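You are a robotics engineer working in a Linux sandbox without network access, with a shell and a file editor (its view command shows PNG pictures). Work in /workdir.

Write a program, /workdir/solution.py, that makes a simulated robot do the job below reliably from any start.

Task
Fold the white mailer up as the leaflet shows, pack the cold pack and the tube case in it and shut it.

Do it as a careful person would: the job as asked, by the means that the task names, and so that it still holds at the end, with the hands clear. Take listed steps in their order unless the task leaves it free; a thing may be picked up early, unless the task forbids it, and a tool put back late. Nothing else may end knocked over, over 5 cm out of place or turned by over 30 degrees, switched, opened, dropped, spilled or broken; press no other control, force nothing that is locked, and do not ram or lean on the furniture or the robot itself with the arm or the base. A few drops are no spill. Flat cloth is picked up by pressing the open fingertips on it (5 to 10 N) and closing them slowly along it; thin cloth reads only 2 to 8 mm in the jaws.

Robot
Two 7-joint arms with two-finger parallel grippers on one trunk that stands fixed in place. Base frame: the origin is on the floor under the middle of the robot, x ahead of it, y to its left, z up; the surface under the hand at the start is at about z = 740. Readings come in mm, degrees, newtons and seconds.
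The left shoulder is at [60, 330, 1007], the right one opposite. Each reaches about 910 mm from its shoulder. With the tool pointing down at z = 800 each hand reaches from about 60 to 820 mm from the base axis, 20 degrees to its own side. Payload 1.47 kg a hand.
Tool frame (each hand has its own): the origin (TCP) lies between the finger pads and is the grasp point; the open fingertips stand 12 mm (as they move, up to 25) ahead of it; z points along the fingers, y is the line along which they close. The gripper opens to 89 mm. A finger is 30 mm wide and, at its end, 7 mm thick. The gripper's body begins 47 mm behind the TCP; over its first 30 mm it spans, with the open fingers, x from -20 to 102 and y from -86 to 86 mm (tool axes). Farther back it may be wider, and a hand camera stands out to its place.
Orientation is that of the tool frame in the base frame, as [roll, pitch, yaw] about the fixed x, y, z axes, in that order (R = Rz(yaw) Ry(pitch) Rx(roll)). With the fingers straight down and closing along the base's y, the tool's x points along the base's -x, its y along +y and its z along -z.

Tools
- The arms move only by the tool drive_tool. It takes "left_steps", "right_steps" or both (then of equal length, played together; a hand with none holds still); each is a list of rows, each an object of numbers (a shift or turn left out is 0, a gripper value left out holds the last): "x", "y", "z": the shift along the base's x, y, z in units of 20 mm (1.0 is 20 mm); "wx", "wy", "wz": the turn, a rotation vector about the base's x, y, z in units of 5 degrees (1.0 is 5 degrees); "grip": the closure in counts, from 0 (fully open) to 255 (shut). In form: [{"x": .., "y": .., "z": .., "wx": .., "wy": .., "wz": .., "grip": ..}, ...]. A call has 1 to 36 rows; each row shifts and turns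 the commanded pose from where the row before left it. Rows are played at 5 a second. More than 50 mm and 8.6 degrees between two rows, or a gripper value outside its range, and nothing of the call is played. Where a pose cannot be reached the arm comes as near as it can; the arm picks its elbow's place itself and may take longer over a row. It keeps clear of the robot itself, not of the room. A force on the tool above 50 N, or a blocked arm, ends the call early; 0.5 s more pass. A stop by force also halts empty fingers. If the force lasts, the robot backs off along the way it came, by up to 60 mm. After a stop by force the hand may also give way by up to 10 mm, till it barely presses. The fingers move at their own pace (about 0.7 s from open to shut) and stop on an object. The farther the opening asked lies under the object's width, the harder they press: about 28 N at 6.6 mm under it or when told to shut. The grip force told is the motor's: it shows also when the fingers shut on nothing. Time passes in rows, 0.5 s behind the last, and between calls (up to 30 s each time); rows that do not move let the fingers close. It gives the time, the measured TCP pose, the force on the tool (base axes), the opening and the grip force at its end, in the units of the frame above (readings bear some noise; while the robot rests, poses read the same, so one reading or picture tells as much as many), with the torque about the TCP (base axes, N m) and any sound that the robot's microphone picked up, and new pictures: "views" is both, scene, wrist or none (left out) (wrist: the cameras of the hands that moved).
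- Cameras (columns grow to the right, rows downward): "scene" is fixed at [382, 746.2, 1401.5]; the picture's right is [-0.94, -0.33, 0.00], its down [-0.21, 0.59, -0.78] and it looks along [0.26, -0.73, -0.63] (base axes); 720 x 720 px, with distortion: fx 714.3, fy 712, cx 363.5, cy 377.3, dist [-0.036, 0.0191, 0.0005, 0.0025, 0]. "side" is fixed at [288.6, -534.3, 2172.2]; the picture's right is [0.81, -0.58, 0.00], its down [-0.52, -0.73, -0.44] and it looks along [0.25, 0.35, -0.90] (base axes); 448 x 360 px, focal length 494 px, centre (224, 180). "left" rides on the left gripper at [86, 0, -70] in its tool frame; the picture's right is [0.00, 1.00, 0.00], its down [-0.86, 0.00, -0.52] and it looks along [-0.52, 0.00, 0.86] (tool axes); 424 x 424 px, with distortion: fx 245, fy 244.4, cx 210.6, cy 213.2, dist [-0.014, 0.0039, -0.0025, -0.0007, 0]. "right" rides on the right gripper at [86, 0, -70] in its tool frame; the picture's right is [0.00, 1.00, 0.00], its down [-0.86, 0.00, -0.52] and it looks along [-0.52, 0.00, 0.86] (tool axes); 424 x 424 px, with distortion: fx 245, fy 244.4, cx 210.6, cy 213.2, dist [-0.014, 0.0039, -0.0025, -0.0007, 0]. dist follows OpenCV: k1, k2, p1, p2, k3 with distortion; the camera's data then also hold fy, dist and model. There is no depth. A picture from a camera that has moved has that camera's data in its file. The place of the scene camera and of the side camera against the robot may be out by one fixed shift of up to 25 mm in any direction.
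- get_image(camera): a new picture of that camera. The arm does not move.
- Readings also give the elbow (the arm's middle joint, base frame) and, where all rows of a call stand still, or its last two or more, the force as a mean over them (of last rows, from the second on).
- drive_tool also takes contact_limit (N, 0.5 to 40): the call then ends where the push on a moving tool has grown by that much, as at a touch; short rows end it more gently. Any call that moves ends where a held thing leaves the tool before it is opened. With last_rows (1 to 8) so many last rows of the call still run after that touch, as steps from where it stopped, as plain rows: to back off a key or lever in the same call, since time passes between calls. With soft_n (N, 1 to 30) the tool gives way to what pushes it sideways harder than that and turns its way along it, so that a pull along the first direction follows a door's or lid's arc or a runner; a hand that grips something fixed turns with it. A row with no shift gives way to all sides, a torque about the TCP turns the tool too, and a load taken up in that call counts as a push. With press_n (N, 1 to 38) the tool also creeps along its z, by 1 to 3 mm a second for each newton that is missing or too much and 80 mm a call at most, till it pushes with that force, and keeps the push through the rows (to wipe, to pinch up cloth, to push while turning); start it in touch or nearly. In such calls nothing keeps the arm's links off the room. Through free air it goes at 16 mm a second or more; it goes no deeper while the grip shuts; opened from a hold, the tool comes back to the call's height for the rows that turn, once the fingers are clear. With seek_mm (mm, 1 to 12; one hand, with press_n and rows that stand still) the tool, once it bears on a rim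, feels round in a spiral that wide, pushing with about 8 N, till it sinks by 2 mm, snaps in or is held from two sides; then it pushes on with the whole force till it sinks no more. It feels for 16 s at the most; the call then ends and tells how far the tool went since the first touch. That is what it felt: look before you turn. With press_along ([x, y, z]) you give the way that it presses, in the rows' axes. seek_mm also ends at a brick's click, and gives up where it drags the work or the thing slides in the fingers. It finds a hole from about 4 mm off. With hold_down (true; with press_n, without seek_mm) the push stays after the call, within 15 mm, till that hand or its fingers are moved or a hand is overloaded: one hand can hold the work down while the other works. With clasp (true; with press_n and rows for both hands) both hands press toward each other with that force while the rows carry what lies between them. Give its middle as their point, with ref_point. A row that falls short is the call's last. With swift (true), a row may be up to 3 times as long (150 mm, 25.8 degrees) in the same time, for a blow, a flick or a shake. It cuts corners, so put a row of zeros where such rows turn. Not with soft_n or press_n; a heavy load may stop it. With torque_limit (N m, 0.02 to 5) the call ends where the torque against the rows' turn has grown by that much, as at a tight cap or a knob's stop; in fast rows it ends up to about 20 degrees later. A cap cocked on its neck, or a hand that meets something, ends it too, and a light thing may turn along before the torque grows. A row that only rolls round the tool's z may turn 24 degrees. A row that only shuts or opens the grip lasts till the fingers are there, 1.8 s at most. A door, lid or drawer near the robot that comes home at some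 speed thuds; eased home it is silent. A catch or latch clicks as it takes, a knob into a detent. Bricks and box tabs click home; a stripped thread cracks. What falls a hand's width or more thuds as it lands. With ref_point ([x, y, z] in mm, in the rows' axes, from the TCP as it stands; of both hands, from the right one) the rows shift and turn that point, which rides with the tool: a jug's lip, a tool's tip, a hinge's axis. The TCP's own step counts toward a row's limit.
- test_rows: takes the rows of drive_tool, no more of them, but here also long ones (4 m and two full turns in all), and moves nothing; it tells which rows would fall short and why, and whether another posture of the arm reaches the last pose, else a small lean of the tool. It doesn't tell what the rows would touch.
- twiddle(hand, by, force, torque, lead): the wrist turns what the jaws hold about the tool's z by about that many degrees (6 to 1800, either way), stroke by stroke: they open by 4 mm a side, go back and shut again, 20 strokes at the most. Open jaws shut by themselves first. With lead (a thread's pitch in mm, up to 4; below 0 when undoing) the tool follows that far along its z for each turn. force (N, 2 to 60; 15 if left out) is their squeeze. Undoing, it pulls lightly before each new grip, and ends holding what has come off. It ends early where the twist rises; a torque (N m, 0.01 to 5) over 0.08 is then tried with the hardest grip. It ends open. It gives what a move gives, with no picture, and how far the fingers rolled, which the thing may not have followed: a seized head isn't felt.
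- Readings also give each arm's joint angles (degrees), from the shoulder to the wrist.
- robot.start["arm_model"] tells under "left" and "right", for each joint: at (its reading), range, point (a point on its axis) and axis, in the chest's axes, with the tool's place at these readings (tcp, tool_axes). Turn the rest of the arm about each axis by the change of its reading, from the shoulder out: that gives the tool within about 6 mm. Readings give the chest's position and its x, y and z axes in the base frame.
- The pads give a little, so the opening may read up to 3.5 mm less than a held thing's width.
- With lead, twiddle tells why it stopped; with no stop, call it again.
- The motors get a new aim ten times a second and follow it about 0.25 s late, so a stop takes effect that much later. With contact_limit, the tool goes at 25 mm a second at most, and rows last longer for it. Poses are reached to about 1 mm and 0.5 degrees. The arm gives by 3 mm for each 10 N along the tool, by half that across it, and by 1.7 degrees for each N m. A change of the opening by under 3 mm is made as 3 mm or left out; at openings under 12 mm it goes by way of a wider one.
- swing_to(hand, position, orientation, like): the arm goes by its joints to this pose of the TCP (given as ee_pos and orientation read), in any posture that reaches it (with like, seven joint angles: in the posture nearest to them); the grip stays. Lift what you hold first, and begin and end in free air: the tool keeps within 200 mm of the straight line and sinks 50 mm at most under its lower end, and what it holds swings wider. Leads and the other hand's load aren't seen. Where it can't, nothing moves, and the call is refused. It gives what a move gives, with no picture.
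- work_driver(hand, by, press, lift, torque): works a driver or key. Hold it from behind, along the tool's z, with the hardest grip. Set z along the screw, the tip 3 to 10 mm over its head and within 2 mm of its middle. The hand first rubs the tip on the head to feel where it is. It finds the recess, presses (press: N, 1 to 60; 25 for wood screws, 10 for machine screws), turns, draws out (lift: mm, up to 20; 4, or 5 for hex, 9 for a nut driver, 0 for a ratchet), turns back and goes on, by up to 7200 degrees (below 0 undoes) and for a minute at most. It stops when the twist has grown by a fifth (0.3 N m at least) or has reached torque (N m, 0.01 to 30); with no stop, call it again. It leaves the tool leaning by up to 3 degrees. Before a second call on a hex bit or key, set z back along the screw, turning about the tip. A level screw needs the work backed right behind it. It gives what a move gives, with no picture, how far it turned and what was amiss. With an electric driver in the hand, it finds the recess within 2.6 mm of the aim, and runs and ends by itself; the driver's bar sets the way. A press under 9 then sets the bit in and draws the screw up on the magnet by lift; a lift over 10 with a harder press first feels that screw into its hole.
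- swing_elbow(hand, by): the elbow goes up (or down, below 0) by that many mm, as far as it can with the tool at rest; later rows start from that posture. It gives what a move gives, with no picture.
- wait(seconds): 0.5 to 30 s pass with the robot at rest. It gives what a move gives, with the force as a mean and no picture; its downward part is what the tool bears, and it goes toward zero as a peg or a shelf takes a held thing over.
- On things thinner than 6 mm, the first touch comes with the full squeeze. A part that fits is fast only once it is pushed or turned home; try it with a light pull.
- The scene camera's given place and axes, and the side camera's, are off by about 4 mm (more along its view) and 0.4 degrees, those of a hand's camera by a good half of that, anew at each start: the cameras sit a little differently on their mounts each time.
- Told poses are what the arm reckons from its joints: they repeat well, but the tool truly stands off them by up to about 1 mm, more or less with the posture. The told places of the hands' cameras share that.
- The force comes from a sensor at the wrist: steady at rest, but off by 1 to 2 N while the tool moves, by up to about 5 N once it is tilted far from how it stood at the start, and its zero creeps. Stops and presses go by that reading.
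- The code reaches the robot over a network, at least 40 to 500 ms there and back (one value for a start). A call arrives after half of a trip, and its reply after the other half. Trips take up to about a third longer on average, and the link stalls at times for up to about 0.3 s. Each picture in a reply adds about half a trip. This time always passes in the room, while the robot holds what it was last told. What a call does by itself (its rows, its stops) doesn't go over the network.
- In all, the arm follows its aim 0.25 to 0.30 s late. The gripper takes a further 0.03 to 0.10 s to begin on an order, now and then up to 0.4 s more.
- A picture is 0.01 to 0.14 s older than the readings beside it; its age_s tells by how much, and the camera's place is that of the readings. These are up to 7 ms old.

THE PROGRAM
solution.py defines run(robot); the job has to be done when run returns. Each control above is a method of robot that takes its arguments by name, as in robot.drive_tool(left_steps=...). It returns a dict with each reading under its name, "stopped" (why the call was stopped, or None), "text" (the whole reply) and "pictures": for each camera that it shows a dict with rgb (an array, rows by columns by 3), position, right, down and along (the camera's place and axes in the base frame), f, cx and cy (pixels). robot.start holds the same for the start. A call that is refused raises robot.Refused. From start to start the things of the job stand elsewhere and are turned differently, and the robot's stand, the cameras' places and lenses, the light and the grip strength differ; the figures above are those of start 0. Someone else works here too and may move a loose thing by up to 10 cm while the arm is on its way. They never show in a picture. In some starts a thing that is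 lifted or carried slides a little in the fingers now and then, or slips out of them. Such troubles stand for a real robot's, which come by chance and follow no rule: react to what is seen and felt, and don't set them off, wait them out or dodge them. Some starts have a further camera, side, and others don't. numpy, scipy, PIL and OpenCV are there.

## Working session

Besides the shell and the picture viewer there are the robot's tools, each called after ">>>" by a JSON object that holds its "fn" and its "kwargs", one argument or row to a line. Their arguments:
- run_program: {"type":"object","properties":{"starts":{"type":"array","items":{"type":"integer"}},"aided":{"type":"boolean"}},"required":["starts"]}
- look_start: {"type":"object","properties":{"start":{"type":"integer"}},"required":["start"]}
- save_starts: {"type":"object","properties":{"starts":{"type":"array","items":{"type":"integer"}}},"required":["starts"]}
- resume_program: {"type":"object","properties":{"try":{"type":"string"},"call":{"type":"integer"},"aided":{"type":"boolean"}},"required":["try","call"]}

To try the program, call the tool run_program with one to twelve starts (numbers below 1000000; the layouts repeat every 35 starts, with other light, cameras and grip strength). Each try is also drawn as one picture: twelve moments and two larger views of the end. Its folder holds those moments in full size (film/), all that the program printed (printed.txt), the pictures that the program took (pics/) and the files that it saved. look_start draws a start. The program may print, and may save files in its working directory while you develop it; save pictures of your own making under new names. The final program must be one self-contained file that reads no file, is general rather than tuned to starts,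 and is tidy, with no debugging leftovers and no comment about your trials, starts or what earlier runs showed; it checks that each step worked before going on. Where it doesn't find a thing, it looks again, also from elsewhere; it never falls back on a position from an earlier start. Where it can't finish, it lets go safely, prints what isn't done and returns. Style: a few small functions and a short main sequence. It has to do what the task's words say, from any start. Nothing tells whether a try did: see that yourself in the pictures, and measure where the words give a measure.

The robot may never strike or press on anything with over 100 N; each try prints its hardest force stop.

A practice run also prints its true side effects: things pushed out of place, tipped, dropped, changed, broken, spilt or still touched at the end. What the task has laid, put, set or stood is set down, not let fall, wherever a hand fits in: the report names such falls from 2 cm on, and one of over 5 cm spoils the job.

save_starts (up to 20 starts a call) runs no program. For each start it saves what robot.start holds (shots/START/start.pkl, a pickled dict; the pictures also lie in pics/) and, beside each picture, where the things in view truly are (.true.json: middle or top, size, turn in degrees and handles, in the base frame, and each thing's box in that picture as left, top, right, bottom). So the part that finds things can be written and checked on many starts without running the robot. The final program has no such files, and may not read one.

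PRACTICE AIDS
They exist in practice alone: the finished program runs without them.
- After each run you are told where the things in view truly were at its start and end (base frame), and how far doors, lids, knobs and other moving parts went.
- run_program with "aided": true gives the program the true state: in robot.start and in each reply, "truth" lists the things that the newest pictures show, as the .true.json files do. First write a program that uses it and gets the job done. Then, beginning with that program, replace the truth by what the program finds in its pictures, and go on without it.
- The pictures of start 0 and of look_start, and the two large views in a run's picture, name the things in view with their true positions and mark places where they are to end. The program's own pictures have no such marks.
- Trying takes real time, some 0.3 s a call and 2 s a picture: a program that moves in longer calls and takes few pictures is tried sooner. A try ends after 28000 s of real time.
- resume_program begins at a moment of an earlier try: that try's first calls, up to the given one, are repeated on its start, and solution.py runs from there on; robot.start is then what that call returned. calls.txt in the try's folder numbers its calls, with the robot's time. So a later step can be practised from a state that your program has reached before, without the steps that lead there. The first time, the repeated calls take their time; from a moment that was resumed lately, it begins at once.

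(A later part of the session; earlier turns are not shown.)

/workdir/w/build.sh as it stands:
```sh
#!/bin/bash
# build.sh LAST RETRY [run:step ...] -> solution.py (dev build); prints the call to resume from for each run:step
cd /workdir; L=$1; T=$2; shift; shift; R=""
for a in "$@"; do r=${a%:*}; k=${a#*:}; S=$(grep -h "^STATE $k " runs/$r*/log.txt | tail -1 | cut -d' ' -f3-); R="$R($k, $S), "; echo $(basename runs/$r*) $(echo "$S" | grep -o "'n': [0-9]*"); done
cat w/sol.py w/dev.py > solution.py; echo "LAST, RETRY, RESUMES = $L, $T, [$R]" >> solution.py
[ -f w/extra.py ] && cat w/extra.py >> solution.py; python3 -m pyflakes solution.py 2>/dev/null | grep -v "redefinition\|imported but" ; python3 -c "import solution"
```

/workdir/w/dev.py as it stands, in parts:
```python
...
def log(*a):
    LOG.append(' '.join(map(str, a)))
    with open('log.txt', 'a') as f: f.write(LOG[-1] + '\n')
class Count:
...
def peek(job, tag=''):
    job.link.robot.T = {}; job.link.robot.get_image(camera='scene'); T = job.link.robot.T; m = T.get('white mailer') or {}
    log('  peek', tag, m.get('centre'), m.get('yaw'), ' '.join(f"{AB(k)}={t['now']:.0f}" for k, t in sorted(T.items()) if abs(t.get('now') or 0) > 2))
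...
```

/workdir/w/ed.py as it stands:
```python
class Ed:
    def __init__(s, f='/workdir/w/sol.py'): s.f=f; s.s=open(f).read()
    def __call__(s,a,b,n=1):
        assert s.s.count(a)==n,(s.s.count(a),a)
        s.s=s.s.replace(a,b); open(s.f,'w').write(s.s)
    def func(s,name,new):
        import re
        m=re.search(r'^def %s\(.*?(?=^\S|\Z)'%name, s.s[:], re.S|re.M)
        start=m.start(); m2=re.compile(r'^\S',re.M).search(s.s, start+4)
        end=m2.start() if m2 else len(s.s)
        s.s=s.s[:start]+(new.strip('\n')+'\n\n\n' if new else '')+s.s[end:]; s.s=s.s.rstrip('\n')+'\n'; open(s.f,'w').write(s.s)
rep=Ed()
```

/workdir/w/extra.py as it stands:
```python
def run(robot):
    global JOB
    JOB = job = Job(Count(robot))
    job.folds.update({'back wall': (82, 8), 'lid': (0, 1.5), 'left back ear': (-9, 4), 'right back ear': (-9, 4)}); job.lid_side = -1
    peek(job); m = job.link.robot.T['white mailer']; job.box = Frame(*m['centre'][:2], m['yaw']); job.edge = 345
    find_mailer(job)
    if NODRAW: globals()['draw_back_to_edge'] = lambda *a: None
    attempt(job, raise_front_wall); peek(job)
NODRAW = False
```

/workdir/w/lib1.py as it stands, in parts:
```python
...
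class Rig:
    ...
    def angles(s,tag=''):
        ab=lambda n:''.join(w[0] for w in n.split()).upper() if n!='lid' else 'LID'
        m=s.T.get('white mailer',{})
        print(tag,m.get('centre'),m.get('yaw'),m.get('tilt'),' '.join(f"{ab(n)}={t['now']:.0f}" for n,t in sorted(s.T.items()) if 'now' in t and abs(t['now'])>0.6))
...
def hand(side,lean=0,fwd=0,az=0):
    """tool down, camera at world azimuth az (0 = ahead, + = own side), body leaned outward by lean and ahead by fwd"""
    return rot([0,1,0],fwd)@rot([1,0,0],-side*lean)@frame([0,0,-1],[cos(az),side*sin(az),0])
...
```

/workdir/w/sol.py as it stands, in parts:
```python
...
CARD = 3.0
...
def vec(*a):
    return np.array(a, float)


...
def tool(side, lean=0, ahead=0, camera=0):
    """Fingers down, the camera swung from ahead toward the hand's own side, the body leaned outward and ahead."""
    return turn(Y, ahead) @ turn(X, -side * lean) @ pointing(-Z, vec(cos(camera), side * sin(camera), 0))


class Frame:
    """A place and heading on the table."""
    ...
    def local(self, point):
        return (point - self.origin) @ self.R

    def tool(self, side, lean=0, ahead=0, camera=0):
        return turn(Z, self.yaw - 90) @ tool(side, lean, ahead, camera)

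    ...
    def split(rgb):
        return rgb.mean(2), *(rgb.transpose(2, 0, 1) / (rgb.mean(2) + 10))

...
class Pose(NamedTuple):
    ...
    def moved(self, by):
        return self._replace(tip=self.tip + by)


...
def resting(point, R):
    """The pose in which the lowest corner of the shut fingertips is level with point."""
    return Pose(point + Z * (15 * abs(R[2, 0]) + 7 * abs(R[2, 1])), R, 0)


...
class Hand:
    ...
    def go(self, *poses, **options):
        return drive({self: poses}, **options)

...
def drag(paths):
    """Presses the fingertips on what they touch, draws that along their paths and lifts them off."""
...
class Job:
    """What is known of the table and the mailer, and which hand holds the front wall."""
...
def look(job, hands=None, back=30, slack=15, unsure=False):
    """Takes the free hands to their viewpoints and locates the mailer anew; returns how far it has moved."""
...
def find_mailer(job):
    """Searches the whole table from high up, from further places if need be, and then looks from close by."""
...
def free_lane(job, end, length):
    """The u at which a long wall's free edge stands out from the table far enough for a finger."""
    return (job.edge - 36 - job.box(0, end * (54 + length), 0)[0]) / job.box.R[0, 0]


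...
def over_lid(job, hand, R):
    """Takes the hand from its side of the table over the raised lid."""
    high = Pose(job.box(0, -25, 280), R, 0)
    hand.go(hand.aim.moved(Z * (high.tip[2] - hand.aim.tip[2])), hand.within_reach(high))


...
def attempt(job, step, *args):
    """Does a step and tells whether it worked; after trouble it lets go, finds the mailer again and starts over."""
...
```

```bash
cd /workdir; cut -c1-190 runs/073_start68/log.txt; cat runs/073_start68/printed.txt; ls runs/073_start68/pics | grep png | tr '\n' ' '
```

```text
  peek  [401.0, 51.0, 741.0] 174.0 BW=76 LBE=-14 RBE=-14
   #2 swing t406 r [ 552 -299 1083] F[-0.1 -0.4 -0.3] w10.0 g0 J[  4 -13   1 118  -2  55   5] 
   #3 swing t409 l [ 552  300 1082] F[-0.4 -0.3 -0.4] w10.0 g0 J[  6 -13  -1 118  -2  55   5] 
   #4 drive t411 l [ 552  300 1082] F[-0.3 -0.4 -0.4] w0.0 g23 J[  6 -13  -1 118  -2  55   5] r [ 551 -300 1083] F[ 0.1 -0.4 -0.1] w0.0 g23 J[  3 -13   0 118  -2  55   5] 
  fit #6 ok [404.8  49.5 173.3] moved [ 3.8 -1.5 -0.7] err [ 3.8 -1.5 -0.7] sd [0.7 0.5 0.2] n 145/188  sh 0.001 BW=82/76
   #7 drive t416 l [375 253 964] F[-0.7 -0.3  0.2] w0.0 g22 J[ -3 -30   9 146  16  64  88] r [ 374 -154  963] F[-0.6 -0.1 -0.1] w0.0 g23 J[  2 -26  20 142  20  60 101] 
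  fit #9 ok [403.   53.8 172.9] moved [-1.8  4.3 -0.4] err [ 2.   2.8 -1.1] sd [0.5 0.6 0.3] n 165/360  sh 0.002 BW=75/76
   #10 drive t421 r [ 407   78 1044] F[ 0.3  0.1 -0.4] w0.0 g22 J[19 11 33 94 -4 75 52] 
   #11 drive t423 r [410  53 768] F[-0.5  0.4  1.5] w0.0 g22 J[ 23  28  25 119 -17  34  58] 
   #12 drive t425 r [410  53 767] F[-1.6 -1.2  4.6] w0.0 g23 J[ 23  28  25 119 -17  34  58] 
   #13 drive t427 r [393  53 768] F[ 2.5 -0.7  4.3] w0.0 g22 J[ 24  26  25 122 -17  32  60] 
   #14 drive t428 r [390  52 834] F[ 0.2 -0.8 -0.5] w0.0 g23 J[ 20  18  29 122 -10  41  55] 
   #15 drive t429 l [359 258 964] F[-1.5 -0.9  0.2] w0.0 g23 J[ -3 -34   8 148  16  66  87] 
  fit #16 ok [391.7  55.2 172.8] moved [ 2.7  1.4 -0.1] err [ 1.7  4.2 -0.2] sd [1.  0.7 0.3] n 107/166  sh 0.002 BW=77/76 LBE=-9/-14
   #17 drive t431 r [406  45 777] F[0.3 0.1 0.5] w0.0 g23 J[ 22  26  25 121 -15  34  57] 
   #18 drive t432 r [406  44 768] F[ 0.  -0.4  1.1] w0.0 g23 J[ 22  27  24 121 -16  33  57] 
   #19 drive t434 r [407  46 767] F[-3.4 -5.4 19.3] w0.0 g23 J[ 23  27  24 121 -16  33  58] 
   #20 drive t435 l [361 259 963] F[-0.7 -0.4  0.2] w0.0 g23 J[ -3 -33   8 148  16  65  87] 
  fit #21 ok [392.7  56.5 172.8] moved [1.  1.4 0. ] err [ 1.7  4.5 -0.2] sd [0.9 0.7 0.3] n 109/167  sh 0.002 BW=78/76 LBE=-9/-14
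TROUBLE Trouble('the blank has moved off the edge')
   #22 wait t437 l [361 259 963] F[-0.7 -0.3  0.1] w0.0 g23 J[ -3 -33   8 148  16  65  87] r [408  46 767] F[-3.4 -5.  19.1] w0.0 g22 J[ 23  27  24 121 -16  33  58] 
   #23 drive t439 l [362 259 964] F[-0.6 -0.2  0.1] w10.0 g0 J[ -3 -33   8 148  16  65  87] 
   #24 drive t441 l [ 361  272 1033] F[-0.7 -0.4  0. ] w10.0 g0 J[ -4 -35   6 138  14  78  88] 
   #25 drive t442 l [ 361  272 1033] F[-0.5 -0.4  0.1] w10.0 g0 J[ -4 -35   6 138  14  78  88] 
   #26 drive t449 r [408  48 767] F[-2.6 -2.3 17. ] w10.8 g1 J[ 23  27  24 121 -16  33  58] 
   #27 drive t451 r [406  41 827] F[ 0.1 -0.4 -0.3] w10.0 g0 J[ 19  19  28 121 -10  41  53] 
   #28 drive t453 r [ 406   41 1024] F[ 0.9 -0.4 -1. ] w10.0 g0 J[ 17   4  30 104   0  70  47] 
   #29 swing t455 r [ 552 -299 1083] F[ 0.3 -0.4 -0.1] w10.0 g0 J[  4 -13   0 118  -1  55   4] 
   #30 swing t458 l [ 552  300 1083] F[0. 0. 0.] w10.0 g0 J[  5 -13  -1 118  -2  55   5] 
   #31 drive t461 l [ 552  300 1083] F[-0.1 -0.2 -0.3] w0.0 g22 J[  5 -13  -1 118  -2  54   5] r [ 552 -300 1083] F[ 0.3  0.1 -0.2] w0.0 g23 J[  4 -13   0 118  -1  55   4] 
  fit #33 ok [394.7  51.8 172.6] moved [ 2.  -4.7 -0.2] err [ 3.7 -1.2 -0.4] sd [0.7 0.6 0.3] n 133/189 [10750, 10809, 12900, 12819, 12737] sh 0.000 BW=75
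   #34 drive t467 l [364 256 964] F[-0.7 -0.9  0.2] w0.0 g22 J[ -4 -33   9 148  17  65  87] r [ 365 -152  964] F[ 0.2 -0.2 -0.2] w0.0 g22 J[  2 -28  20 143  21  61 101] 
  fit #36 ok [391.6  51.3 172.9] moved [-3.1 -0.5  0.2] err [ 0.6 -1.7 -0.1] sd [0.6 0.6 0.2] n 165/327 [5611, 0, 2793, 5698, 5577] sh 0.002 FW=-9/1 BW=76/76
   #37 drive t473 r [ 394   76 1044] F[ 0.3 -0.4 -0.1] w0.0 g22 J[19  8 33 96 -3 74 52] 
   #38 drive t475 r [394  50 768] F[-0.2 -0.1  0.7] w0.0 g23 J[ 23  26  25 122 -17  32  60] 
   #39 drive t477 r [394  50 768] F[-1.3 -1.7  4.5] w0.0 g22 J[ 23  26  25 122 -17  32  60] 
   #40 drive t478 r [389  51 768] F[ 2.6 -0.4  4.1] w0.0 g23 J[ 23  26  25 123 -17  32  60] 
   #41 drive t480 r [387  50 835] F[ 0.  -0.3 -0.2] w0.0 g23 J[ 20  17  30 122 -10  41  56] 
   #42 drive t481 l [359 255 964] F[-0.7 -0.4  0.1] w0.0 g23 J[ -3 -34   9 148  17  66  87] 
  fit #43 ok [391.8  57.4 172.5] moved [ 2.8  6.1 -0.4] err [ 1.8  4.4 -0.5] sd [1.  1.1 0.3] n 107/167  sh 0.002 BW=77/76 LBE=-9/-14
   #44 drive t483 r [406  46 777] F[ 0.1 -0.4 -0.2] w0.0 g23 J[ 22  26  25 121 -15  35  57] 
   #45 drive t485 r [406  46 768] F[-0.1 -0.4  0.9] w0.0 g22 J[ 22  27  25 121 -16  33  57] 
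   #46 drive t486 r [407  48 767] F[-4.1 -4.3 18.8] w0.0 g22 J[ 22  27  24 120 -16  33  58] 
   #47 drive t488 l [362 262 964] F[-0.7 -0.1  0.3] w0.0 g23 J[ -4 -34   9 148  16  66  86] 
  fit #48 ok [393.4  59.3 172.4] moved [ 1.5  1.9 -0.1] err [ 1.4  4.3 -0.6] sd [1.  1.1 0.3] n 109/167  sh 0.002 BW=78/76
TROUBLE Trouble('the blank has moved off the edge')
   #49 wait t490 l [362 262 964] F[-0.8 -0.3  0. ] w0.0 g23 J[ -4 -34   9 148  16  66  86] r [408  48 767] F[-3.7 -4.  18.4] w0.0 g22 J[ 22  27  24 120 -16  33  58] 
   #50 drive t492 l [361 261 964] F[-0.6 -0.3  0.1] w10.0 g0 J[ -4 -34   9 148  16  66  86] 
   #51 drive t493 l [ 361  273 1033] F[-0.8 -0.5  0.4] w10.0 g0 J[ -5 -35   6 138  14  77  87] 
   #52 drive t494 l [ 362  274 1033] F[-0.8 -0.5  0.2] w10.0 g0 J[ -5 -35   6 138  14  78  87] 
   #53 drive t497 r [408  49 766] F[-2.7 -2.8 18. ] w11.1 g0 J[ 23  28  24 120 -16  33  58] 
   #54 drive t498 r [406  42 826] F[ 0.3 -0.3 -0.1] w10.0 g0 J[ 19  19  28 121 -10  41  53] 
   #55 drive t500 r [ 406   43 1024] F[ 0.4 -0.3 -0.8] w10.0 g0 J[ 17   5  31 103  -1  71  48] 
   #56 swing t503 r [ 552 -299 1083] F[ 0.  -0.1 -0.1] w10.0 g0 J[  3 -13   1 118  -1  55   5] 
   #57 swing t506 l [ 552  300 1082] F[-0.4 -0.2 -0.2] w10.0 g0 J[  5 -13  -1 118  -2  55   5] 
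   #58 drive t508 l [ 552  300 1082] F[-0.1 -0.3 -0.3] w0.0 g22 J[  5 -13  -1 118  -2  55   5] r [ 552 -301 1083] F[ 0.3 -0.2 -0.1] w0.0 g22 J[  3 -13   1 118  -1  55   4] 
  fit #60 ok [395.2  53.4 172.4] moved [ 1.9 -5.8 -0.1] err [ 3.2 -1.6 -0.6] sd [0.7 0.6 0.3] n 127/187 [10547, 10573, 12872, 12685, 12461] sh 0.000 FW=4/1 BW=75
   #61 drive t515 l [365 258 963] F[-0.9 -0.6  0.2] w0.0 g23 J[ -4 -32  10 147  16  65  87] r [ 365 -151  964] F[ 0.  -0.3  0. ] w0.0 g22 J[  2 -28  21 143  21  61 101] 
  fit #63 ok [392.   53.8 172.6] moved [-3.3  0.3  0.2] err [-0.  -1.2 -0.4] sd [0.6 0.6 0.2] n 171/329 [6160, 0, 3260, 6343, 6159] sh 0.001 FW=-8/1 BW=76/76
   #64 drive t520 r [ 396   78 1044] F[ 0.1  0.  -0.1] w0.0 g23 J[19  9 34 96 -4 75 53] 
   #65 drive t523 r [394  52 768] F[-0.1  0.1  1.4] w0.0 g22 J[ 23  27  25 122 -17  33  60] 
   #66 drive t524 r [395  53 767] F[-1.3 -1.5  4.6] w0.0 g22 J[ 23  27  25 122 -17  33  60] 
   #67 drive t526 r [389  53 768] F[ 2.1 -0.6  3. ] w0.0 g23 J[ 23  26  25 122 -17  32  61] 
   #68 drive t527 r [387  52 835] F[ 1.  -0.3 -0.4] w0.0 g23 J[ 20  18  30 122 -10  41  56] 
   #69 drive t528 l [359 258 964] F[-0.9 -0.1  0.4] w0.0 g23 J[ -4 -34   9 148  16  66  87] 
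  fit #70 ok [391.7  59.4 172.1] moved [ 2.7  5.7 -0.4] err [ 1.7  4.4 -0.9] sd [1.  1.1 0.3] n 106/168  sh 0.002 BW=77/76
   #71 drive t530 r [405  49 778] F[-0.2  0.2 -0.3] w0.0 g23 J[ 22  26  26 121 -16  34  58] 
   #72 drive t532 r [406  49 768] F[-0.1  0.  -0.3] w0.0 g23 J[ 22  27  25 120 -17  33  59] 
   #73 drive t534 r [406  50 767] F[-4.6 -5.4 20.3] w0.0 g22 J[ 23  28  24 120 -17  33  59] 
   #74 drive t535 l [362 264 964] F[-0.7 -0.2  0.3] w0.0 g23 J[ -4 -33   9 148  16  66  86] 
  fit #75 ok [392.9  60.2 172.1] moved [ 1.3  0.8 -0. ] err [ 1.9  4.2 -0.9] sd [1.  1.1 0.3] n 109/165  sh 0.001 BW=78/76
TROUBLE Trouble('the blank has moved off the edge')
   #76 wait t536 l [362 264 964] F[-0.9 -0.3  0.1] w0.0 g22 J[ -4 -33   9 148  16  66  86] r [407  50 767] F[-4.3 -5.  20.3] w0.0 g22 J[ 23  28  24 120 -17  33  59] 
   #77 drive t539 l [362 264 964] F[-0.4 -0.4  0. ] w10.0 g0 J[ -4 -33   9 148  16  66  86] 
   #78 drive t540 l [ 362  276 1033] F[-0.7 -0.2  0.1] w10.0 g0 J[ -6 -35   7 138  14  78  87] 
   #79 drive t542 l [ 362  275 1033] F[-0.7 -0.2  0.1] w10.0 g0 J[ -6 -35   7 138  14  78  87] 
   #80 drive t544 r [407  51 766] F[-2.4 -2.8 17.9] w11.1 g1 J[ 23  28  25 120 -17  33  59] 
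   #81 drive t546 r [405  44 826] F[-0.1 -0.1 -0.3] w10.0 g0 J[ 19  19  28 121 -11  40  54] 
   #82 drive t547 r [ 406   44 1024] F[ 0.  -0.3 -0.6] w10.0 g0 J[ 17   5  31 103   0  70  48] 
   #83 swing t550 r [ 552 -300 1082] F[ 0.  -0.3 -0.2] w10.0 g0 J[  3 -13   1 118  -1  55   4] 
   #84 swing t553 l [ 552  300 1083] F[-0.1 -0.1 -0.2] w10.0 g0 J[  5 -13  -1 118  -2  55   5] 
   #85 drive t555 l [ 552  300 1083] F[-0.2  0.1 -0.3] w0.0 g23 J[  5 -13  -1 118  -2  55   5] r [ 552 -299 1082] F[ 0.   0.  -0.2] w0.0 g23 J[  3 -13   1 118  -1  55   4] 
  fit #87 ok [394.8  55.4 171.9] moved [ 1.9 -4.8 -0.2] err [ 3.8 -0.6 -0.1] sd [0.7 0.7 0.3] n 130/185 [11420, 11589, 13495, 13360, 13165] sh 0.000 BW=75
   #88 drive t562 l [365 260 964] F[-0.5 -0.4  0. ] w0.0 g22 J[ -4 -33   9 148  17  65  87] r [ 365 -149  964] F[-0.2 -0.2 -0.3] w0.0 g23 J[  2 -27  21 143  22  61 101] 
  fit #90 ok [391.5  55.1 172.2] moved [-3.3 -0.4  0.3] err [ 0.5 -0.9  0.2] sd [0.6 0.6 0.2] n 178/330 [7172, 0, 4074, 7223, 7102] sh 0.002 FW=-9/1 BW=76/76
   #91 drive t567 r [ 395   78 1044] F[ 0.1  0.3 -0.4] w0.0 g23 J[19  9 34 96 -4 75 53] 
   #92 drive t570 r [394  54 768] F[-0.4 -0.2  1.3] w0.0 g22 J[ 23  27  26 122 -18  33  61] 
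   #93 drive t571 r [394  54 768] F[-1.2 -1.7  4.6] w0.0 g21 J[ 23  27  26 121 -18  33  61] 
   #94 drive t573 r [390  54 767] F[ 2.6 -0.2  3.7] w0.0 g22 J[ 23  26  26 122 -18  32  61] 
   #95 drive t574 r [387  53 835] F[ 0.2  0.1 -0.4] w0.0 g23 J[ 20  18  30 122 -10  41  56] 
   #96 drive t575 l [359 259 964] F[-1.1 -0.1  0.6] w0.0 g23 J[ -4 -34   9 148  17  66  86] 
  fit #97 ok [391.6  61.9 171.8] moved [ 2.6  6.8 -0.4] err [ 1.6  4.9 -0.2] sd [1.  1.1 0.3] n 107/168  sh 0.002 BW=77/76
   #98 drive t578 r [406  51 777] F[-0.1  0.  -0.5] w0.0 g22 J[ 22  26  26 120 -16  35  58] 
   #99 drive t579 r [406  51 768] F[-0.1  0.3  0.1] w0.0 g23 J[ 22  28  25 120 -17  34  58] 
   #100 drive t581 r [407  53 767] F[-4.5 -5.3 20.4] w0.0 g22 J[ 22  28  25 120 -17  33  59] 
   #101 drive t582 l [362 267 964] F[-0.8 -0.4  0.4] w0.0 g22 J[ -4 -34   8 148  16  66  86] 
  fit #102 ok [393.2  63.6 171.8] moved [ 1.6  1.8 -0. ] err [ 1.2  4.6 -0.2] sd [1.  1.1 0.3] n 109/167  sh 0.002 BW=78/76
TROUBLE Trouble('the blank has moved off the edge')
   #103 wait t584 l [361 266 964] F[-0.8 -0.5  0.2] w0.0 g23 J[ -4 -34   8 148  16  66  86] r [407  53 767] F[-4.1 -4.8 20.2] w0.0 g22 J[ 22  28  25 120 -17  33  59] 
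   #104 drive t586 l [361 266 964] F[-0.7 -0.3  0.4] w10.0 g0 J[ -4 -34   8 148  16  66  86] 
   #105 drive t588 l [ 362  278 1032] F[-0.5  0.   0. ] w10.0 g0 J[ -6 -35   6 138  14  78  86] 
   #106 drive t589 l [ 362  278 1032] F[-0.8 -0.3  0.2] w10.0 g0 J[ -6 -35   6 138  14  78  86] 
   #107 drive t591 r [408  54 767] F[-2.8 -2.  18. ] w11.1 g1 J[ 22  28  25 120 -17  33  59] 
   #108 drive t592 r [406  47 826] F[-0.2 -0.2 -0.2] w10.0 g0 J[ 19  20  29 120 -11  41  54] 
   #109 drive t594 r [ 406   46 1025] F[ 0.2 -0.3 -0.3] w10.0 g0 J[ 16   6  32 102  -1  71  48] 
   #110 swing t596 r [ 552 -302 1083] F[ 0.2 -0.7 -0.3] w10.0 g0 J[  3 -13   1 118  -1  55   4] 
   #111 swing t599 l [ 552  300 1083] F[-0.3 -0.3  0. ] w10.0 g0 J[  4 -13   0 118  -1  55   5] 
   #112 drive t601 l [ 552  300 1083] F[-0.5 -0.3 -0.2] w0.0 g22 J[  4 -13   0 118  -1  55   5] r [ 552 -300 1083] F[-0.2 -0.2 -0.1] w0.0 g23 J[  3 -13   1 118  -1  55   4] 
  fit #114 ok [395.4  58.3 171.7] moved [ 2.2 -5.4 -0.1] err [ 3.4 -0.7 -0.3] sd [0.7 0.6 0.3] n 140/187 [11738, 11778, 13979, 13856, 13705] sh 0.001 FW=3/1 BW=75
   #115 drive t607 l [365 263 964] F[-0.6 -0.4  0.4] w0.0 g23 J[ -5 -33   9 148  17  65  86] r [ 366 -146  964] F[-0.1 -0.2  0.1] w0.0 g23 J[  2 -27  21 143  21  61 102] 
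  fit #117 ok [391.9  57.3 171.9] moved [-3.5 -1.   0.2] err [-0.1 -1.7 -0.1] sd [0.6 0.6 0.2] n 161/321 [6397, 0, 3565, 6601, 6396] sh 0.003 FW=-10/1 BW=77/76
   #118 drive t612 r [ 396   81 1043] F[-0.1 -0.3 -0.6] w0.0 g23 J[19 10 34 95 -4 75 54] 
   #119 drive t615 r [394  56 768] F[-0.9 -0.7  1.5] w0.0 g22 J[ 23  27  26 121 -17  33  60] 
   #120 drive t617 r [395  56 767] F[-1.9 -2.2  5.7] w0.0 g22 J[ 23  27  26 121 -18  33  60] 
   #121 drive t618 r [390  56 768] F[ 2.2 -0.2  4.1] w0.0 g23 J[ 23  27  26 122 -18  32  61] 
   #122 drive t619 r [387  56 835] F[-0.2 -0.1 -0.3] w0.0 g23 J[ 20  18  30 121 -10  41  56] 
   #123 drive t620 l [359 261 964] F[-1.  -0.3  0.4] w0.0 g23 J[ -4 -34   9 148  17  66  86] 
  fit #124 ok [391.7  63.8 171.5] moved [ 2.7  6.5 -0.4] err [ 1.7  4.8 -0.5] sd [1.  1.1 0.3] n 106/168  sh 0.002 BW=77/76
   #125 drive t623 r [406  53 777] F[-0.7 -0.4 -0.1] w0.0 g23 J[ 22  27  26 120 -16  35  58] 
   #126 drive t624 r [406  53 768] F[-0.2  0.1  0.9] w0.0 g23 J[ 23  28  25 120 -17  34  59] 
   #127 drive t626 r [406  54 767] F[-5.3 -5.4 19.8] w0.0 g22 J[ 23  28  25 120 -17  34  59] 
   #128 drive t627 l [361 268 964] F[-0.9 -0.5  0.5] w0.0 g23 J[ -5 -34   8 148  16  66  85] 
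  fit #129 ok [393.1  64.8 171.5] moved [1.4 1.  0. ] err [ 2.1  4.8 -0.5] sd [1.  1.1 0.3] n 109/166  sh 0.002 BW=78/76
TROUBLE Trouble('the blank has moved off the edge')
   #130 wait t629 l [361 268 964] F[-1.  -0.6  0.4] w0.0 g22 J[ -5 -34   8 148  16  66  85] r [407  54 767] F[-4.  -4.2 19. ] w0.0 g22 J[ 23  28  25 120 -17  33  59] 
   #131 drive t631 l [361 268 964] F[-1.1 -0.4  0.5] w10.0 g0 J[ -5 -34   8 148  16  66  85] 
   #132 drive t633 l [ 361  280 1032] F[-0.9 -0.3  0.2] w10.0 g0 J[ -6 -36   6 138  14  78  86] 
   #133 drive t634 l [ 361  280 1033] F[-0.8 -0.3  0.1] w10.0 g0 J[ -6 -36   6 138  14  78  86] 
   #134 drive t636 r [407  56 767] F[-2.9 -2.7 17.7] w10.8 g1 J[ 23  28  25 119 -17  33  59] 
   #135 drive t638 r [406  49 827] F[-0.2 -0.4  0. ] w10.0 g0 J[ 20  20  28 120 -11  41  54] 
   #136 drive t640 r [ 405   49 1023] F[-0.3 -0.4 -1.1] w10.0 g0 J[ 17   6  31 102  -1  71  48] 
   #137 swing t642 r [ 552 -301 1083] F[-0.3  0.  -0.1] w10.0 g0 J[  2 -13   2 118  -1  55   4] 
   #138 swing t645 l [ 552  300 1082] F[-0.7 -0.1 -0.1] w10.0 g0 J[  4 -13   0 118  -2  55   5] 
   #139 drive t646 l [ 552  300 1082] F[-0.6 -0.2  0. ] w0.0 g23 J[  4 -13   0 118  -2  55   5] r [ 552 -300 1083] F[-0.2 -0.3 -0.3] w0.0 g22 J[  2 -13   2 118  -1  55   4] 
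  fit #141 ok [394.8  59.7 171.4] moved [ 1.7 -5.1 -0.1] err [ 3.8 -1.3 -0.6] sd [0.7 0.6 0.3] n 142/189 [10970, 11173, 13051, 12933, 12696] sh 0.001 BW=76
   #142 drive t653 l [365 264 964] F[-0.7 -0.5  0.1] w0.0 g23 J[ -5 -33   9 148  17  65  86] r [ 365 -145  963] F[-0.5 -0.4 -0.2] w0.0 g23 J[  2 -27  22 143  22  61 102] 
  fit #144 ok [391.6  59.5 171.6] moved [-3.1 -0.2  0.2] err [ 0.6 -1.5 -0.4] sd [0.6 0.6 0.2] n 179/332 [7496, 4153, 4470, 7573, 7393] sh 0.002 FW=-8/1 BW=76/76
   #145 drive t658 r [ 395   84 1044] F[-0.2 -0.1  0.2] w0.0 g23 J[18 10 35 94 -4 75 54] 
   #146 drive t661 r [395  59 768] F[ 0.3 -0.3  1.2] w0.0 g23 J[ 23  28  26 120 -18  33  61] 
   #147 drive t662 r [395  59 767] F[-0.1 -0.9  5.7] w0.0 g22 J[ 23  28  26 121 -18  33  61] 
   #148 drive t664 r [389  59 768] F[ 2.5 -0.4  4.7] w0.0 g23 J[ 23  27  26 122 -18  33  62] 
   #149 drive t665 r [387  58 835] F[-0.5 -0.2 -0.8] w0.0 g22 J[ 20  18  31 121 -11  42  57] 
   #150 drive t666 l [360 264 964] F[-0.8 -0.5  0.4] w0.0 g23 J[ -5 -34   9 148  17  66  86] 
  fit #151 ok [391.7  65.6 171.1] moved [ 2.7  6.1 -0.4] err [ 1.7  4.6 -0.9] sd [1.  1.1 0.3] n 109/169  sh 0.002 BW=77/76
   #152 drive t669 r [405  54 776] F[-0.1 -0.1 -0.1] w0.0 g23 J[ 22  27  26 120 -17  35  59] 
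   #153 drive t670 r [406  54 768] F[-0.5 -0.2  0.7] w0.0 g23 J[ 22  28  25 120 -17  34  59] 
   #154 drive t672 r [407  56 767] F[-4.2 -6.  20.6] w0.0 g22 J[ 23  28  25 119 -18  34  60] 
   #155 drive t673 l [361 270 964] F[-1.  -0.6  0.3] w0.0 g23 J[ -5 -34   8 148  16  66  85] 
  fit #156 ok [393.   66.8 171.1] moved [1.3 1.2 0. ] err [ 2.   4.8 -0.9] sd [1.  1.1 0.3] n 108/166  sh 0.002 BW=78/76
TROUBLE Trouble('the blank has moved off the edge')
   #157 wait t675 l [361 270 964] F[-0.8 -0.7  0.3] w0.0 g22 J[ -5 -34   8 148  16  66  85] r [407  56 767] F[-3.6 -5.3 19.8] w0.0 g22 J[ 23  28  25 119 -18  34  60] 
   #158 drive t677 l [361 270 964] F[-1.  -0.9  0.4] w10.0 g0 J[ -5 -34   8 148  16  66  85] 
   #159 drive t679 l [ 361  282 1033] F[-0.8 -0.6  0.2] w10.0 g0 J[ -7 -36   6 138  14  78  85] 
   #160 drive t680 l [ 362  282 1033] F[-1.  -0.4  0.3] w10.0 g0 J[ -7 -35   6 138  14  78  85] 
   #161 drive t682 r [407  57 767] F[-3.2 -2.4 17.4] w10.8 g1 J[ 23  29  25 119 -18  33  60] 
   #162 drive t684 r [406  51 827] F[-0.3  0.  -0.2] w10.0 g0 J[ 19  20  29 119 -12  41  55] 
   #163 drive t686 r [ 406   50 1024] F[ 0.   0.2 -0.1] w10.0 g0 J[ 17   6  32 102  -1  71  49] 
  peek  [392.0, 63.0, 741.0] 172.0 BW=76 LBE=-14 RBE=-14
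raise_front_wall: the blank has moved off the edge
raise_front_wall: the blank has moved off the edge
raise_front_wall: the blank has moved off the edge
raise_front_wall: the blank has moved off the edge
raise_front_wall: the blank has moved off the edge
raise_front_wall: the blank has moved off the edge
214_scene.png 218_left.png 219_right.png 221_left.png 222_right.png 230_left.png 235_left.png 247_left.png 248_right.png 250_left.png 251_right.png 259_left.png 264_left.png 276_left.png 277_right.png 279_left.png 280_right.png 288_left.png 293_left.png 305_left.png 306_right.png 308_left.png 309_right.png 316_left.png 321_left.png 333_left.png 334_right.png 336_left.png 337_right.png 345_left.png 350_left.png 361_left.png 362_right.png 365_left.png 366_right.png 373_left.png 378_left.png 386_scene.png 
```

```bash
cd /workdir/w; python3 - <<'E'
from ed import rep
rep.func('draw_back_to_edge','''
def draw_back_to_edge(job, hand):
    """Draws the front wall further over the table's edge if a finger would only get under its ear."""
    for _ in range(4):
        short = abs(free_lane(job, -1, 63)) - 86
        if short < 8:
            return
        way = X * min(short / 0.65, 60)
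        pose = resting(job.box(0, -95, CARD) + way, tool(hand.side, 10))
        hand.go(pose.moved(Z * 70), pose.moved(Z * 9), pose)
        drag({hand: [pose.moved(-way)]})
        look(job, slack=25)
''')
rep('''    over_lid(job, holder, tool(s, 3))
    draw_back_to_edge(job, holder)
''','''    draw_back_to_edge(job, pusher)
    over_lid(job, holder, tool(s, 3))
''')
E
python3 lint.py sol.py; cd ..; w/build.sh 20 True
```

```text
unused run
```

>>> {"fn": "resume_program", "kwargs": {
  "try": "070_start68",
  "call": 176,
  "aided": true
}}

```text
start 68: the program ran to its end; ended at 505 s after 36 calls; force stops 0; side effects: none; picture: runs/074_start68/film.png
truly, at the start (base frame, mm): white mailer middle [512.0, 25.0, 741.0], turned -114.0 degrees; cold pack middle [600.0, 400.0, 748.0], turned -18.0 degrees; white mailer inside top [515.0, 24.0, 743.0], turned -114.0 degrees; tube case middle [730.0, -301.0, 751.0], turned 87.0 degrees; white mailer right lid wing middle [623.0, -140.0, 741.0], turned to 0.0 degrees (shut 90.0, open 0.0); white mailer left front ear middle [482.0, 164.0, 741.0], turned to -0.0 degrees (shut 90.0, open 0.0); white mailer right back ear middle [542.0, -113.0, 741.0], turned to 0.0 degrees (shut 90.0, open 0.0); white mailer front wall middle [434.0, 60.0, 741.0], turned to 0.0 degrees (shut 90.0, open 0.0); white mailer left outer wall middle [563.0, 139.0, 741.0], turned to -0.0 degrees (shut 90.0, open 0.0); white mailer left wall top middle [577.0, 171.0, 741.0], turned to 0.0 degrees (shut 90.0, open 0.0); white mailer right inner wall middle [432.0, -152.0, 741.0], turned to 0.0 degrees (shut 90.0, open 0.0); white mailer left inner wall middle [591.0, 202.0, 741.0], turned to 0.0 degrees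 (shut 90.0, open 0.0); white mailer right wall top middle [446.0, -120.0, 741.0], turned to 0.0 degrees (shut 90.0, open 0.0); white mailer right outer wall middle [461.0, -89.0, 741.0], turned to -0.0 degrees (shut 90.0, open 0.0); white mailer lid middle [666.0, -44.0, 741.0], turned to -0.0 degrees (shut 90.0, open 0.0); white mailer tuck flap middle [740.0, -77.0, 741.0], turned to -0.0 degrees (shut 90.0, open 0.0)
truly, at the end (base frame, mm): white mailer middle [391.0, 48.0, 741.0], turned 178.0 degrees; cold pack middle [600.0, 400.0, 748.0], turned -18.0 degrees; white mailer inside top [391.0, 44.0, 743.0], turned 178.0 degrees; tube case middle [730.0, -301.0, 751.0], turned 87.0 degrees; white mailer tuck flap middle [388.0, -50.0, 932.0], turned to 0.9 degrees (shut 90.0, open 0.0); white mailer lid middle [388.0, -33.0, 854.0], turned to 0.6 degrees (shut 90.0, open 0.0); white mailer right lid wing middle [283.0, -29.0, 854.0], turned to 0.2 degrees (shut 90.0, open 0.0); white mailer left lid wing middle [493.0, -36.0, 854.0], turned to 0.3 degrees (shut 90.0, open 0.0); white mailer back wall middle [389.0, -13.0, 772.0], turned to 76.4 degrees (shut 90.0, open 0.0); white mailer front wall middle [393.0, 107.0, 772.0], turned to 81.2 degrees (shut 90.0, open 0.0); white mailer right back ear middle [276.0, -15.0, 769.0], turned to -13.7 degrees (shut 90.0, open 0.0); white mailer right front ear middle [279.0, 111.0, 771.0], turned to -1.1 degrees (shut 90.0, open 0.0); white mailer left back ear middle [502.0, -22.0, 769.0], turned to -13.7 degrees (shut 90.0, open 0.0); white mailer left front ear middle [506.0, 103.0, 771.0], turned to -1.1 degrees (shut 90.0, open 0.0); white mailer right outer wall middle [266.0, 52.0, 741.0], turned to -0.6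 degrees (shut 90.0, open 0.0); white mailer right wall top middle [231.0, 53.0, 741.0], turned to 0.0 degrees (shut 90.0, open 0.0)
truly, parts that move: white mailer right lid wing turns from 90 (shut) to 0 (open) degrees: 0 at the start, 0 to 0.2 on the way, 0.2 at the end; white mailer left front ear turns from 90 (shut) to 0 (open) degrees: -0 at the start, -4.4 to -0 on the way, -1.1 at the end; white mailer right back ear turns from 90 (shut) to 0 (open) degrees: 0 at the start, -13.8 to 0 on the way, -13.7 at the end; white mailer front wall turns from 90 (shut) to 0 (open) degrees: 0 at the start, 0 to 137 on the way, 81.2 at the end; white mailer left outer wall turns from 90 (shut) to 0 (open) degrees: -0 at the start, -0 to -0 on the way, 0 at the end; white mailer left wall top turns from 90 (shut) to 0 (open) degrees: 0 at the start, 0 to 0 on the way, -0 at the end; white mailer right inner wall turns from 90 (shut) to 0 (open) degrees: 0 at the start, 0 to 0 on the way, -0 at the end; white mailer left inner wall turns from 90 (shut) to 0 (open) degrees: 0 at the start, 0 to 0 on the way, -0 at the end
```

```bash
cd /workdir; grep -v "^   #" runs/074_start68/log.txt | cut -c1-150 | head -24
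```

```text
  peek  [401.0, 51.0, 741.0] 174.0 BW=76 LBE=-14 RBE=-14
  fit #6 ok [404.8  49.5 173.3] moved [ 3.8 -1.5 -0.7] err [ 3.8 -1.5 -0.7] sd [0.7 0.5 0.2] n 145/188  sh 0.001 BW=82/76
  fit #9 ok [403.   54.  172.9] moved [-1.9  4.5 -0.4] err [ 2.   3.  -1.1] sd [0.5 0.7 0.3] n 158/363  sh 0.002 BW=75/76
  fit #16 ok [389.4  48.9 177.4] moved [-13.6  -5.2   4.5] err [ 1.4  0.9 -0.6] sd [0.7 0.8 0.3] n 158/365  sh 0.001 BW=76/76
  fit #22 ok [391.3  53.9 177.1] moved [ 1.9  5.  -0.3] err [ 1.3  4.9 -0.9] sd [0.9 0.7 0.3] n 111/172  sh 0.002 BW=78/76 LBE=-9/-14
  fit #35 ok [392.1  51.9 177.4] moved [ 0.8 -2.   0.2] err [ 1.1  3.9 -0.6] sd [0.6 0.5 0.3] n 191/398  sh 0.001 FW=83/81 BW=75/76
  past front wall 60 0.99 true 81.2
  peek  [391.0, 48.0, 741.0] 178.0 BW=76 FW=81 LBE=-14 RBE=-14
```

```bash
cd /workdir; python3 - <<'E'
S=eval([l for l in open('/workdir/runs/069_start42/log.txt') if l.startswith('STATE 15')][-1].split(' ',2)[2].replace('np.float64',''))
open('/workdir/w/setup.py','w').write('''
FOLDS = %r
def setup(robot):
    global JOB
    JOB = job = Job(Count(robot))
    job.folds.update(FOLDS); job.angles.update({k: v[0] for k, v in FOLDS.items()}); job.rolled = {1, -1}; job.lid_side = 1
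    peek(job); m = job.link.robot.T['white mailer']; job.box = Frame(*m['centre'][:2], m['yaw']); job.edge = job.box.x - 75
    return job
def where(job, name):
    job.link.robot.T = {}
    for c in ('scene', 'right', 'left'): job.link.robot.get_image(camera=c)
    t = job.link.robot.T.get(name); m = job.link.robot.T['white mailer']
    log('WHERE', name, t and (Frame(*m['centre'][:2], m['yaw']).local(vec(*t['centre'])), t['yaw'], t['tilt']), 'box', m['centre'], m['yaw'])
'''%S['folds'])
E
cp w/setup.py w/extra.py; cat >> w/extra.py <<'E'
def run(robot):
    job = setup(robot)
    find_mailer(job)
    print(attempt(job, pack, 'tube case', -1, 20), attempt(job, shut_lid)); where(job, 'tube case'); peek(job)
E
w/build.sh 20 True
```

```text
(no output)
```

>>> {"fn": "resume_program", "kwargs": {
  "try": "070_start63",
  "call": 345,
  "aided": true
}}

```text
start 63: the program ran to its end; ended at 856 s after 69 calls; force stops 0; side effects: none; picture: runs/075_start63/film.png
truly, at the start (base frame, mm): white mailer middle [430.0, -35.0, 741.0], turned -122.0 degrees; cold pack middle [400.0, 400.0, 748.0], turned -160.0 degrees; white mailer inside top [433.0, -37.0, 743.0], turned -122.0 degrees; tube case middle [521.0, -292.0, 751.0], turned -6.0 degrees; white mailer left inner wall middle [533.0, 129.0, 741.0], turned to 0.0 degrees (shut 90.0, open 0.0); white mailer left wall top middle [515.0, 101.0, 741.0], turned to 0.0 degrees (shut 90.0, open 0.0); white mailer left front ear middle [419.0, 106.0, 741.0], turned to -0.0 degrees (shut 90.0, open 0.0); white mailer left outer wall middle [496.0, 71.0, 741.0], turned to -0.0 degrees (shut 90.0, open 0.0); white mailer right back ear middle [440.0, -176.0, 741.0], turned to 0.0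 degrees (shut 90.0, open 0.0); white mailer right outer wall middle [363.0, -140.0, 741.0], turned to -0.0 degrees (shut 90.0, open 0.0); white mailer right wall top middle [344.0, -170.0, 741.0], turned to 0.0 degrees (shut 90.0, open 0.0); white mailer right lid wing middle [517.0, -214.0, 741.0], turned to 0.0 degrees (shut 90.0, open 0.0); white mailer right inner wall middle [326.0, -199.0, 741.0], turned to 0.0 degrees (shut 90.0, open 0.0); white mailer back wall middle [502.0, -80.0, 741.0], turned to -0.0 degrees (shut 90.0, open 0.0); white mailer left back ear middle [561.0, 17.0, 741.0], turned to 0.0 degrees (shut 90.0, open 0.0); white mailer lid middle [573.0, -125.0, 741.0], turned to -0.0 degrees (shut 90.0, open 0.0)
truly, at the end (base frame, mm): white mailer middle [468.0, -3.0, 741.0], turned 91.0 degrees; cold pack middle [473.0, -7.0, 751.0], turned -90.0 degrees; white mailer inside top [464.0, -3.0, 743.0], turned 91.0 degrees; tube case middle [469.0, 0.0, 771.0], turned -89.0 degrees; white mailer right wall top middle [467.0, 87.0, 805.0], turned to 80.3 degrees (shut 90.0, open 0.0); white mailer left wall top middle [469.0, -93.0, 805.0], turned to 80.2 degrees (shut 90.0, open 0.0); white mailer right lid wing middle [466.0, 79.0, 779.0], turned to 89.6 degrees (shut 90.0, open 0.0); white mailer left lid wing middle [468.0, -83.0, 779.0], turned to 95.8 degrees (shut 90.0, open 0.0); white mailer right outer wall middle [467.0, 90.0, 773.0], turned to 89.6 degrees (shut 90.0, open 0.0); white mailer left outer wall middle [469.0, -97.0, 773.0], turned to 89.6 degrees (shut 90.0, open 0.0); white mailer right inner wall middle [467.0, 83.0, 775.0], turned to 99.0 degrees (shut 90.0, open 0.0); white mailer left inner wall middle [469.0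, -90.0, 775.0], turned to 99.0 degrees (shut 90.0, open 0.0); white mailer lid middle [468.0, -3.0, 802.0], turned to 91.3 degrees (shut 90.0, open 0.0); white mailer back wall middle [415.0, -4.0, 773.0], turned to 91.2 degrees (shut 90.0, open 0.0); white mailer tuck flap middle [520.0, -3.0, 772.0], turned to 88.3 degrees (shut 90.0, open 0.0); white mailer front wall middle [523.0, -3.0, 773.0], turned to 89.2 degrees (shut 90.0, open 0.0)
truly, parts that move: white mailer left inner wall turns from 90 (shut) to 0 (open) degrees: 0 at the start, 0 to 99 on the way, 99 at the end; white mailer left wall top turns from 90 (shut) to 0 (open) degrees: 0 at the start, 0 to 80.2 on the way, 80.2 at the end; white mailer left front ear turns from 90 (shut) to 0 (open) degrees: -0 at the start, -0 to 89.5 on the way, 89.5 at the end; white mailer left outer wall turns from 90 (shut) to 0 (open) degrees: -0 at the start, -0 to 89.6 on the way, 89.6 at the end; white mailer right back ear turns from 90 (shut) to 0 (open) degrees: 0 at the start, 0 to 90.1 on the way, 89.5 at the end; white mailer right outer wall turns from 90 (shut) to 0 (open) degrees: -0 at the start, -0 to 90.4 on the way, 89.6 at the end; white mailer right wall top turns from 90 (shut) to 0 (open) degrees: 0 at the start, 0 to 80.3 on the way, 80.3 at the end; white mailer right lid wing turns from 90 (shut) to 0 (open) degrees: 0 at the start, 0 to 89.6 on the way, 89.6 at the end
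True True
```

```bash
cd /workdir; grep -v "^   #" runs/075_start63/log.txt | cut -c1-150 | head -34
```

```text
  peek  [467.0, -3.0, 741.0] 91.0 LBE=90 LFE=90 LIW=99 LLW=96 LOW=90 LWT=80 LID=-31 RIW=99 RLW=90 ROW=90 RWT=80 FLAP=48
  fit #6 ok [468.9   0.9  91. ] moved [ 1.9  3.9 -0. ] err [ 1.9  3.9 -0. ] sd [0.6 0.4 0.5] n 181/207  sh 0.000 FW=90/89 BW=89/89 LID=-32/-31 FLAP=55
  fit #9 ok [465.1  -1.3  90.8] moved [-3.7 -2.2 -0.1] err [-1.9  1.7 -0.2] sd [0.5 0.3 0.3] n 263/379  sh 0.005 FW=90 BW=89 LID=-31/-31 FLAP=47/48 LW
  fit #12 ok [465.2  -1.1  90.7] moved [ 0.   0.2 -0.1] err [-1.8  1.9 -0.3] sd [0.5 0.3 0.3] n 275/398  sh 0.003 FW=90 BW=89 LID=-30/-31 FLAP=50/48 L
  item tube case [566.5 -52.2  84.8] ([568.0, -51.0, 751.0], -95.0, 0)
  item tube case [569.8 -52.5  84.4] ([568.0, -51.0, 751.0], -95.0, 0)
  fit #24 ok [465.4  -1.4  90.8] moved [ 0.2 -0.2  0. ] err [-1.6  1.6 -0.2] sd [0.5 0.3 0.3] n 289/398  sh 0.005 FW=90/89 BW=89/89 LID=-30/-31 FLAP=5
  item tube case [636.7 -50.1  86.5] ([636.0, -49.0, 751.0], -93.0, 0)
  item tube case [636.9 -49.9  86.4] ([636.0, -49.0, 751.0], -93.0, 0)
  item tube case [637.1 -49.9  86. ] ([636.0, -49.0, 751.0], -93.0, 0)
  in hand [ 0.8 -6.1 -1.1] est [636.9 -50.7 768.2] ([638.0, -49.0, 767.0], -94.0, 0)
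  fit #37 ok [464.5  -0.9  90.5] moved [-0.9  0.4 -0.3] err [-2.5  2.1 -0.5] sd [0.8 0.4 0.5] n 153/186  sh 0.016 FW=90/89 BW=89/89 LID=-30/-31 FLAP=4
  in hand [ 0.9 -6.8 -0.9] est [574.6 -90.  767.7] ([575.0, -88.0, 766.0], -89.0, 1)
  fit #46 ok [464.9  -1.4  90.8] moved [ 0.4 -0.4  0.3] err [-2.1  1.6 -0.2] sd [0.5 0.3 0.3] n 297/393  sh 0.004 FW=90/89 BW=89/89 LID=-30/-31 FLAP=4
  item tube case [467.1  -0.2  89.7] ([468.0, 1.0, 771.0], -89.0, 0)
  fit #52 ok [465.2  -1.3  91. ] moved [0.3 0.1 0.1] err [-1.8  1.7 -0. ] sd [0.5 0.3 0.3] n 288/392  sh 0.005 FW=90/89 BW=89 LID=-30/-31 FLAP=50/48 L
  fit #65 ok [467.8  -2.6  91.1] moved [ 2.7 -1.3  0.1] err [-0.2  0.4  0.1] sd [0.5 0.4 0.3] n 335/406  sh 0.002 FW=90 BW=88/91 LID=86/91 FLAP=90/88 
  past lid 72 0.99 true 91.3
  past lid 45 1.00 true 91.3
  past lid 10 0.91 true 91.3
  past lid -25 1.00 true 91.3
WHERE tube case (array([ 3. , -1.1, 31. ]), -89.0, 0) box [468.0, -3.0, 741.0] 91.0
  peek  [468.0, -3.0, 741.0] 91.0 BW=91 FW=89 LIW=99 LLW=96 LOW=90 LWT=80 LID=91 RIW=99 RLW=90 ROW=90 RWT=80 FLAP=88
```

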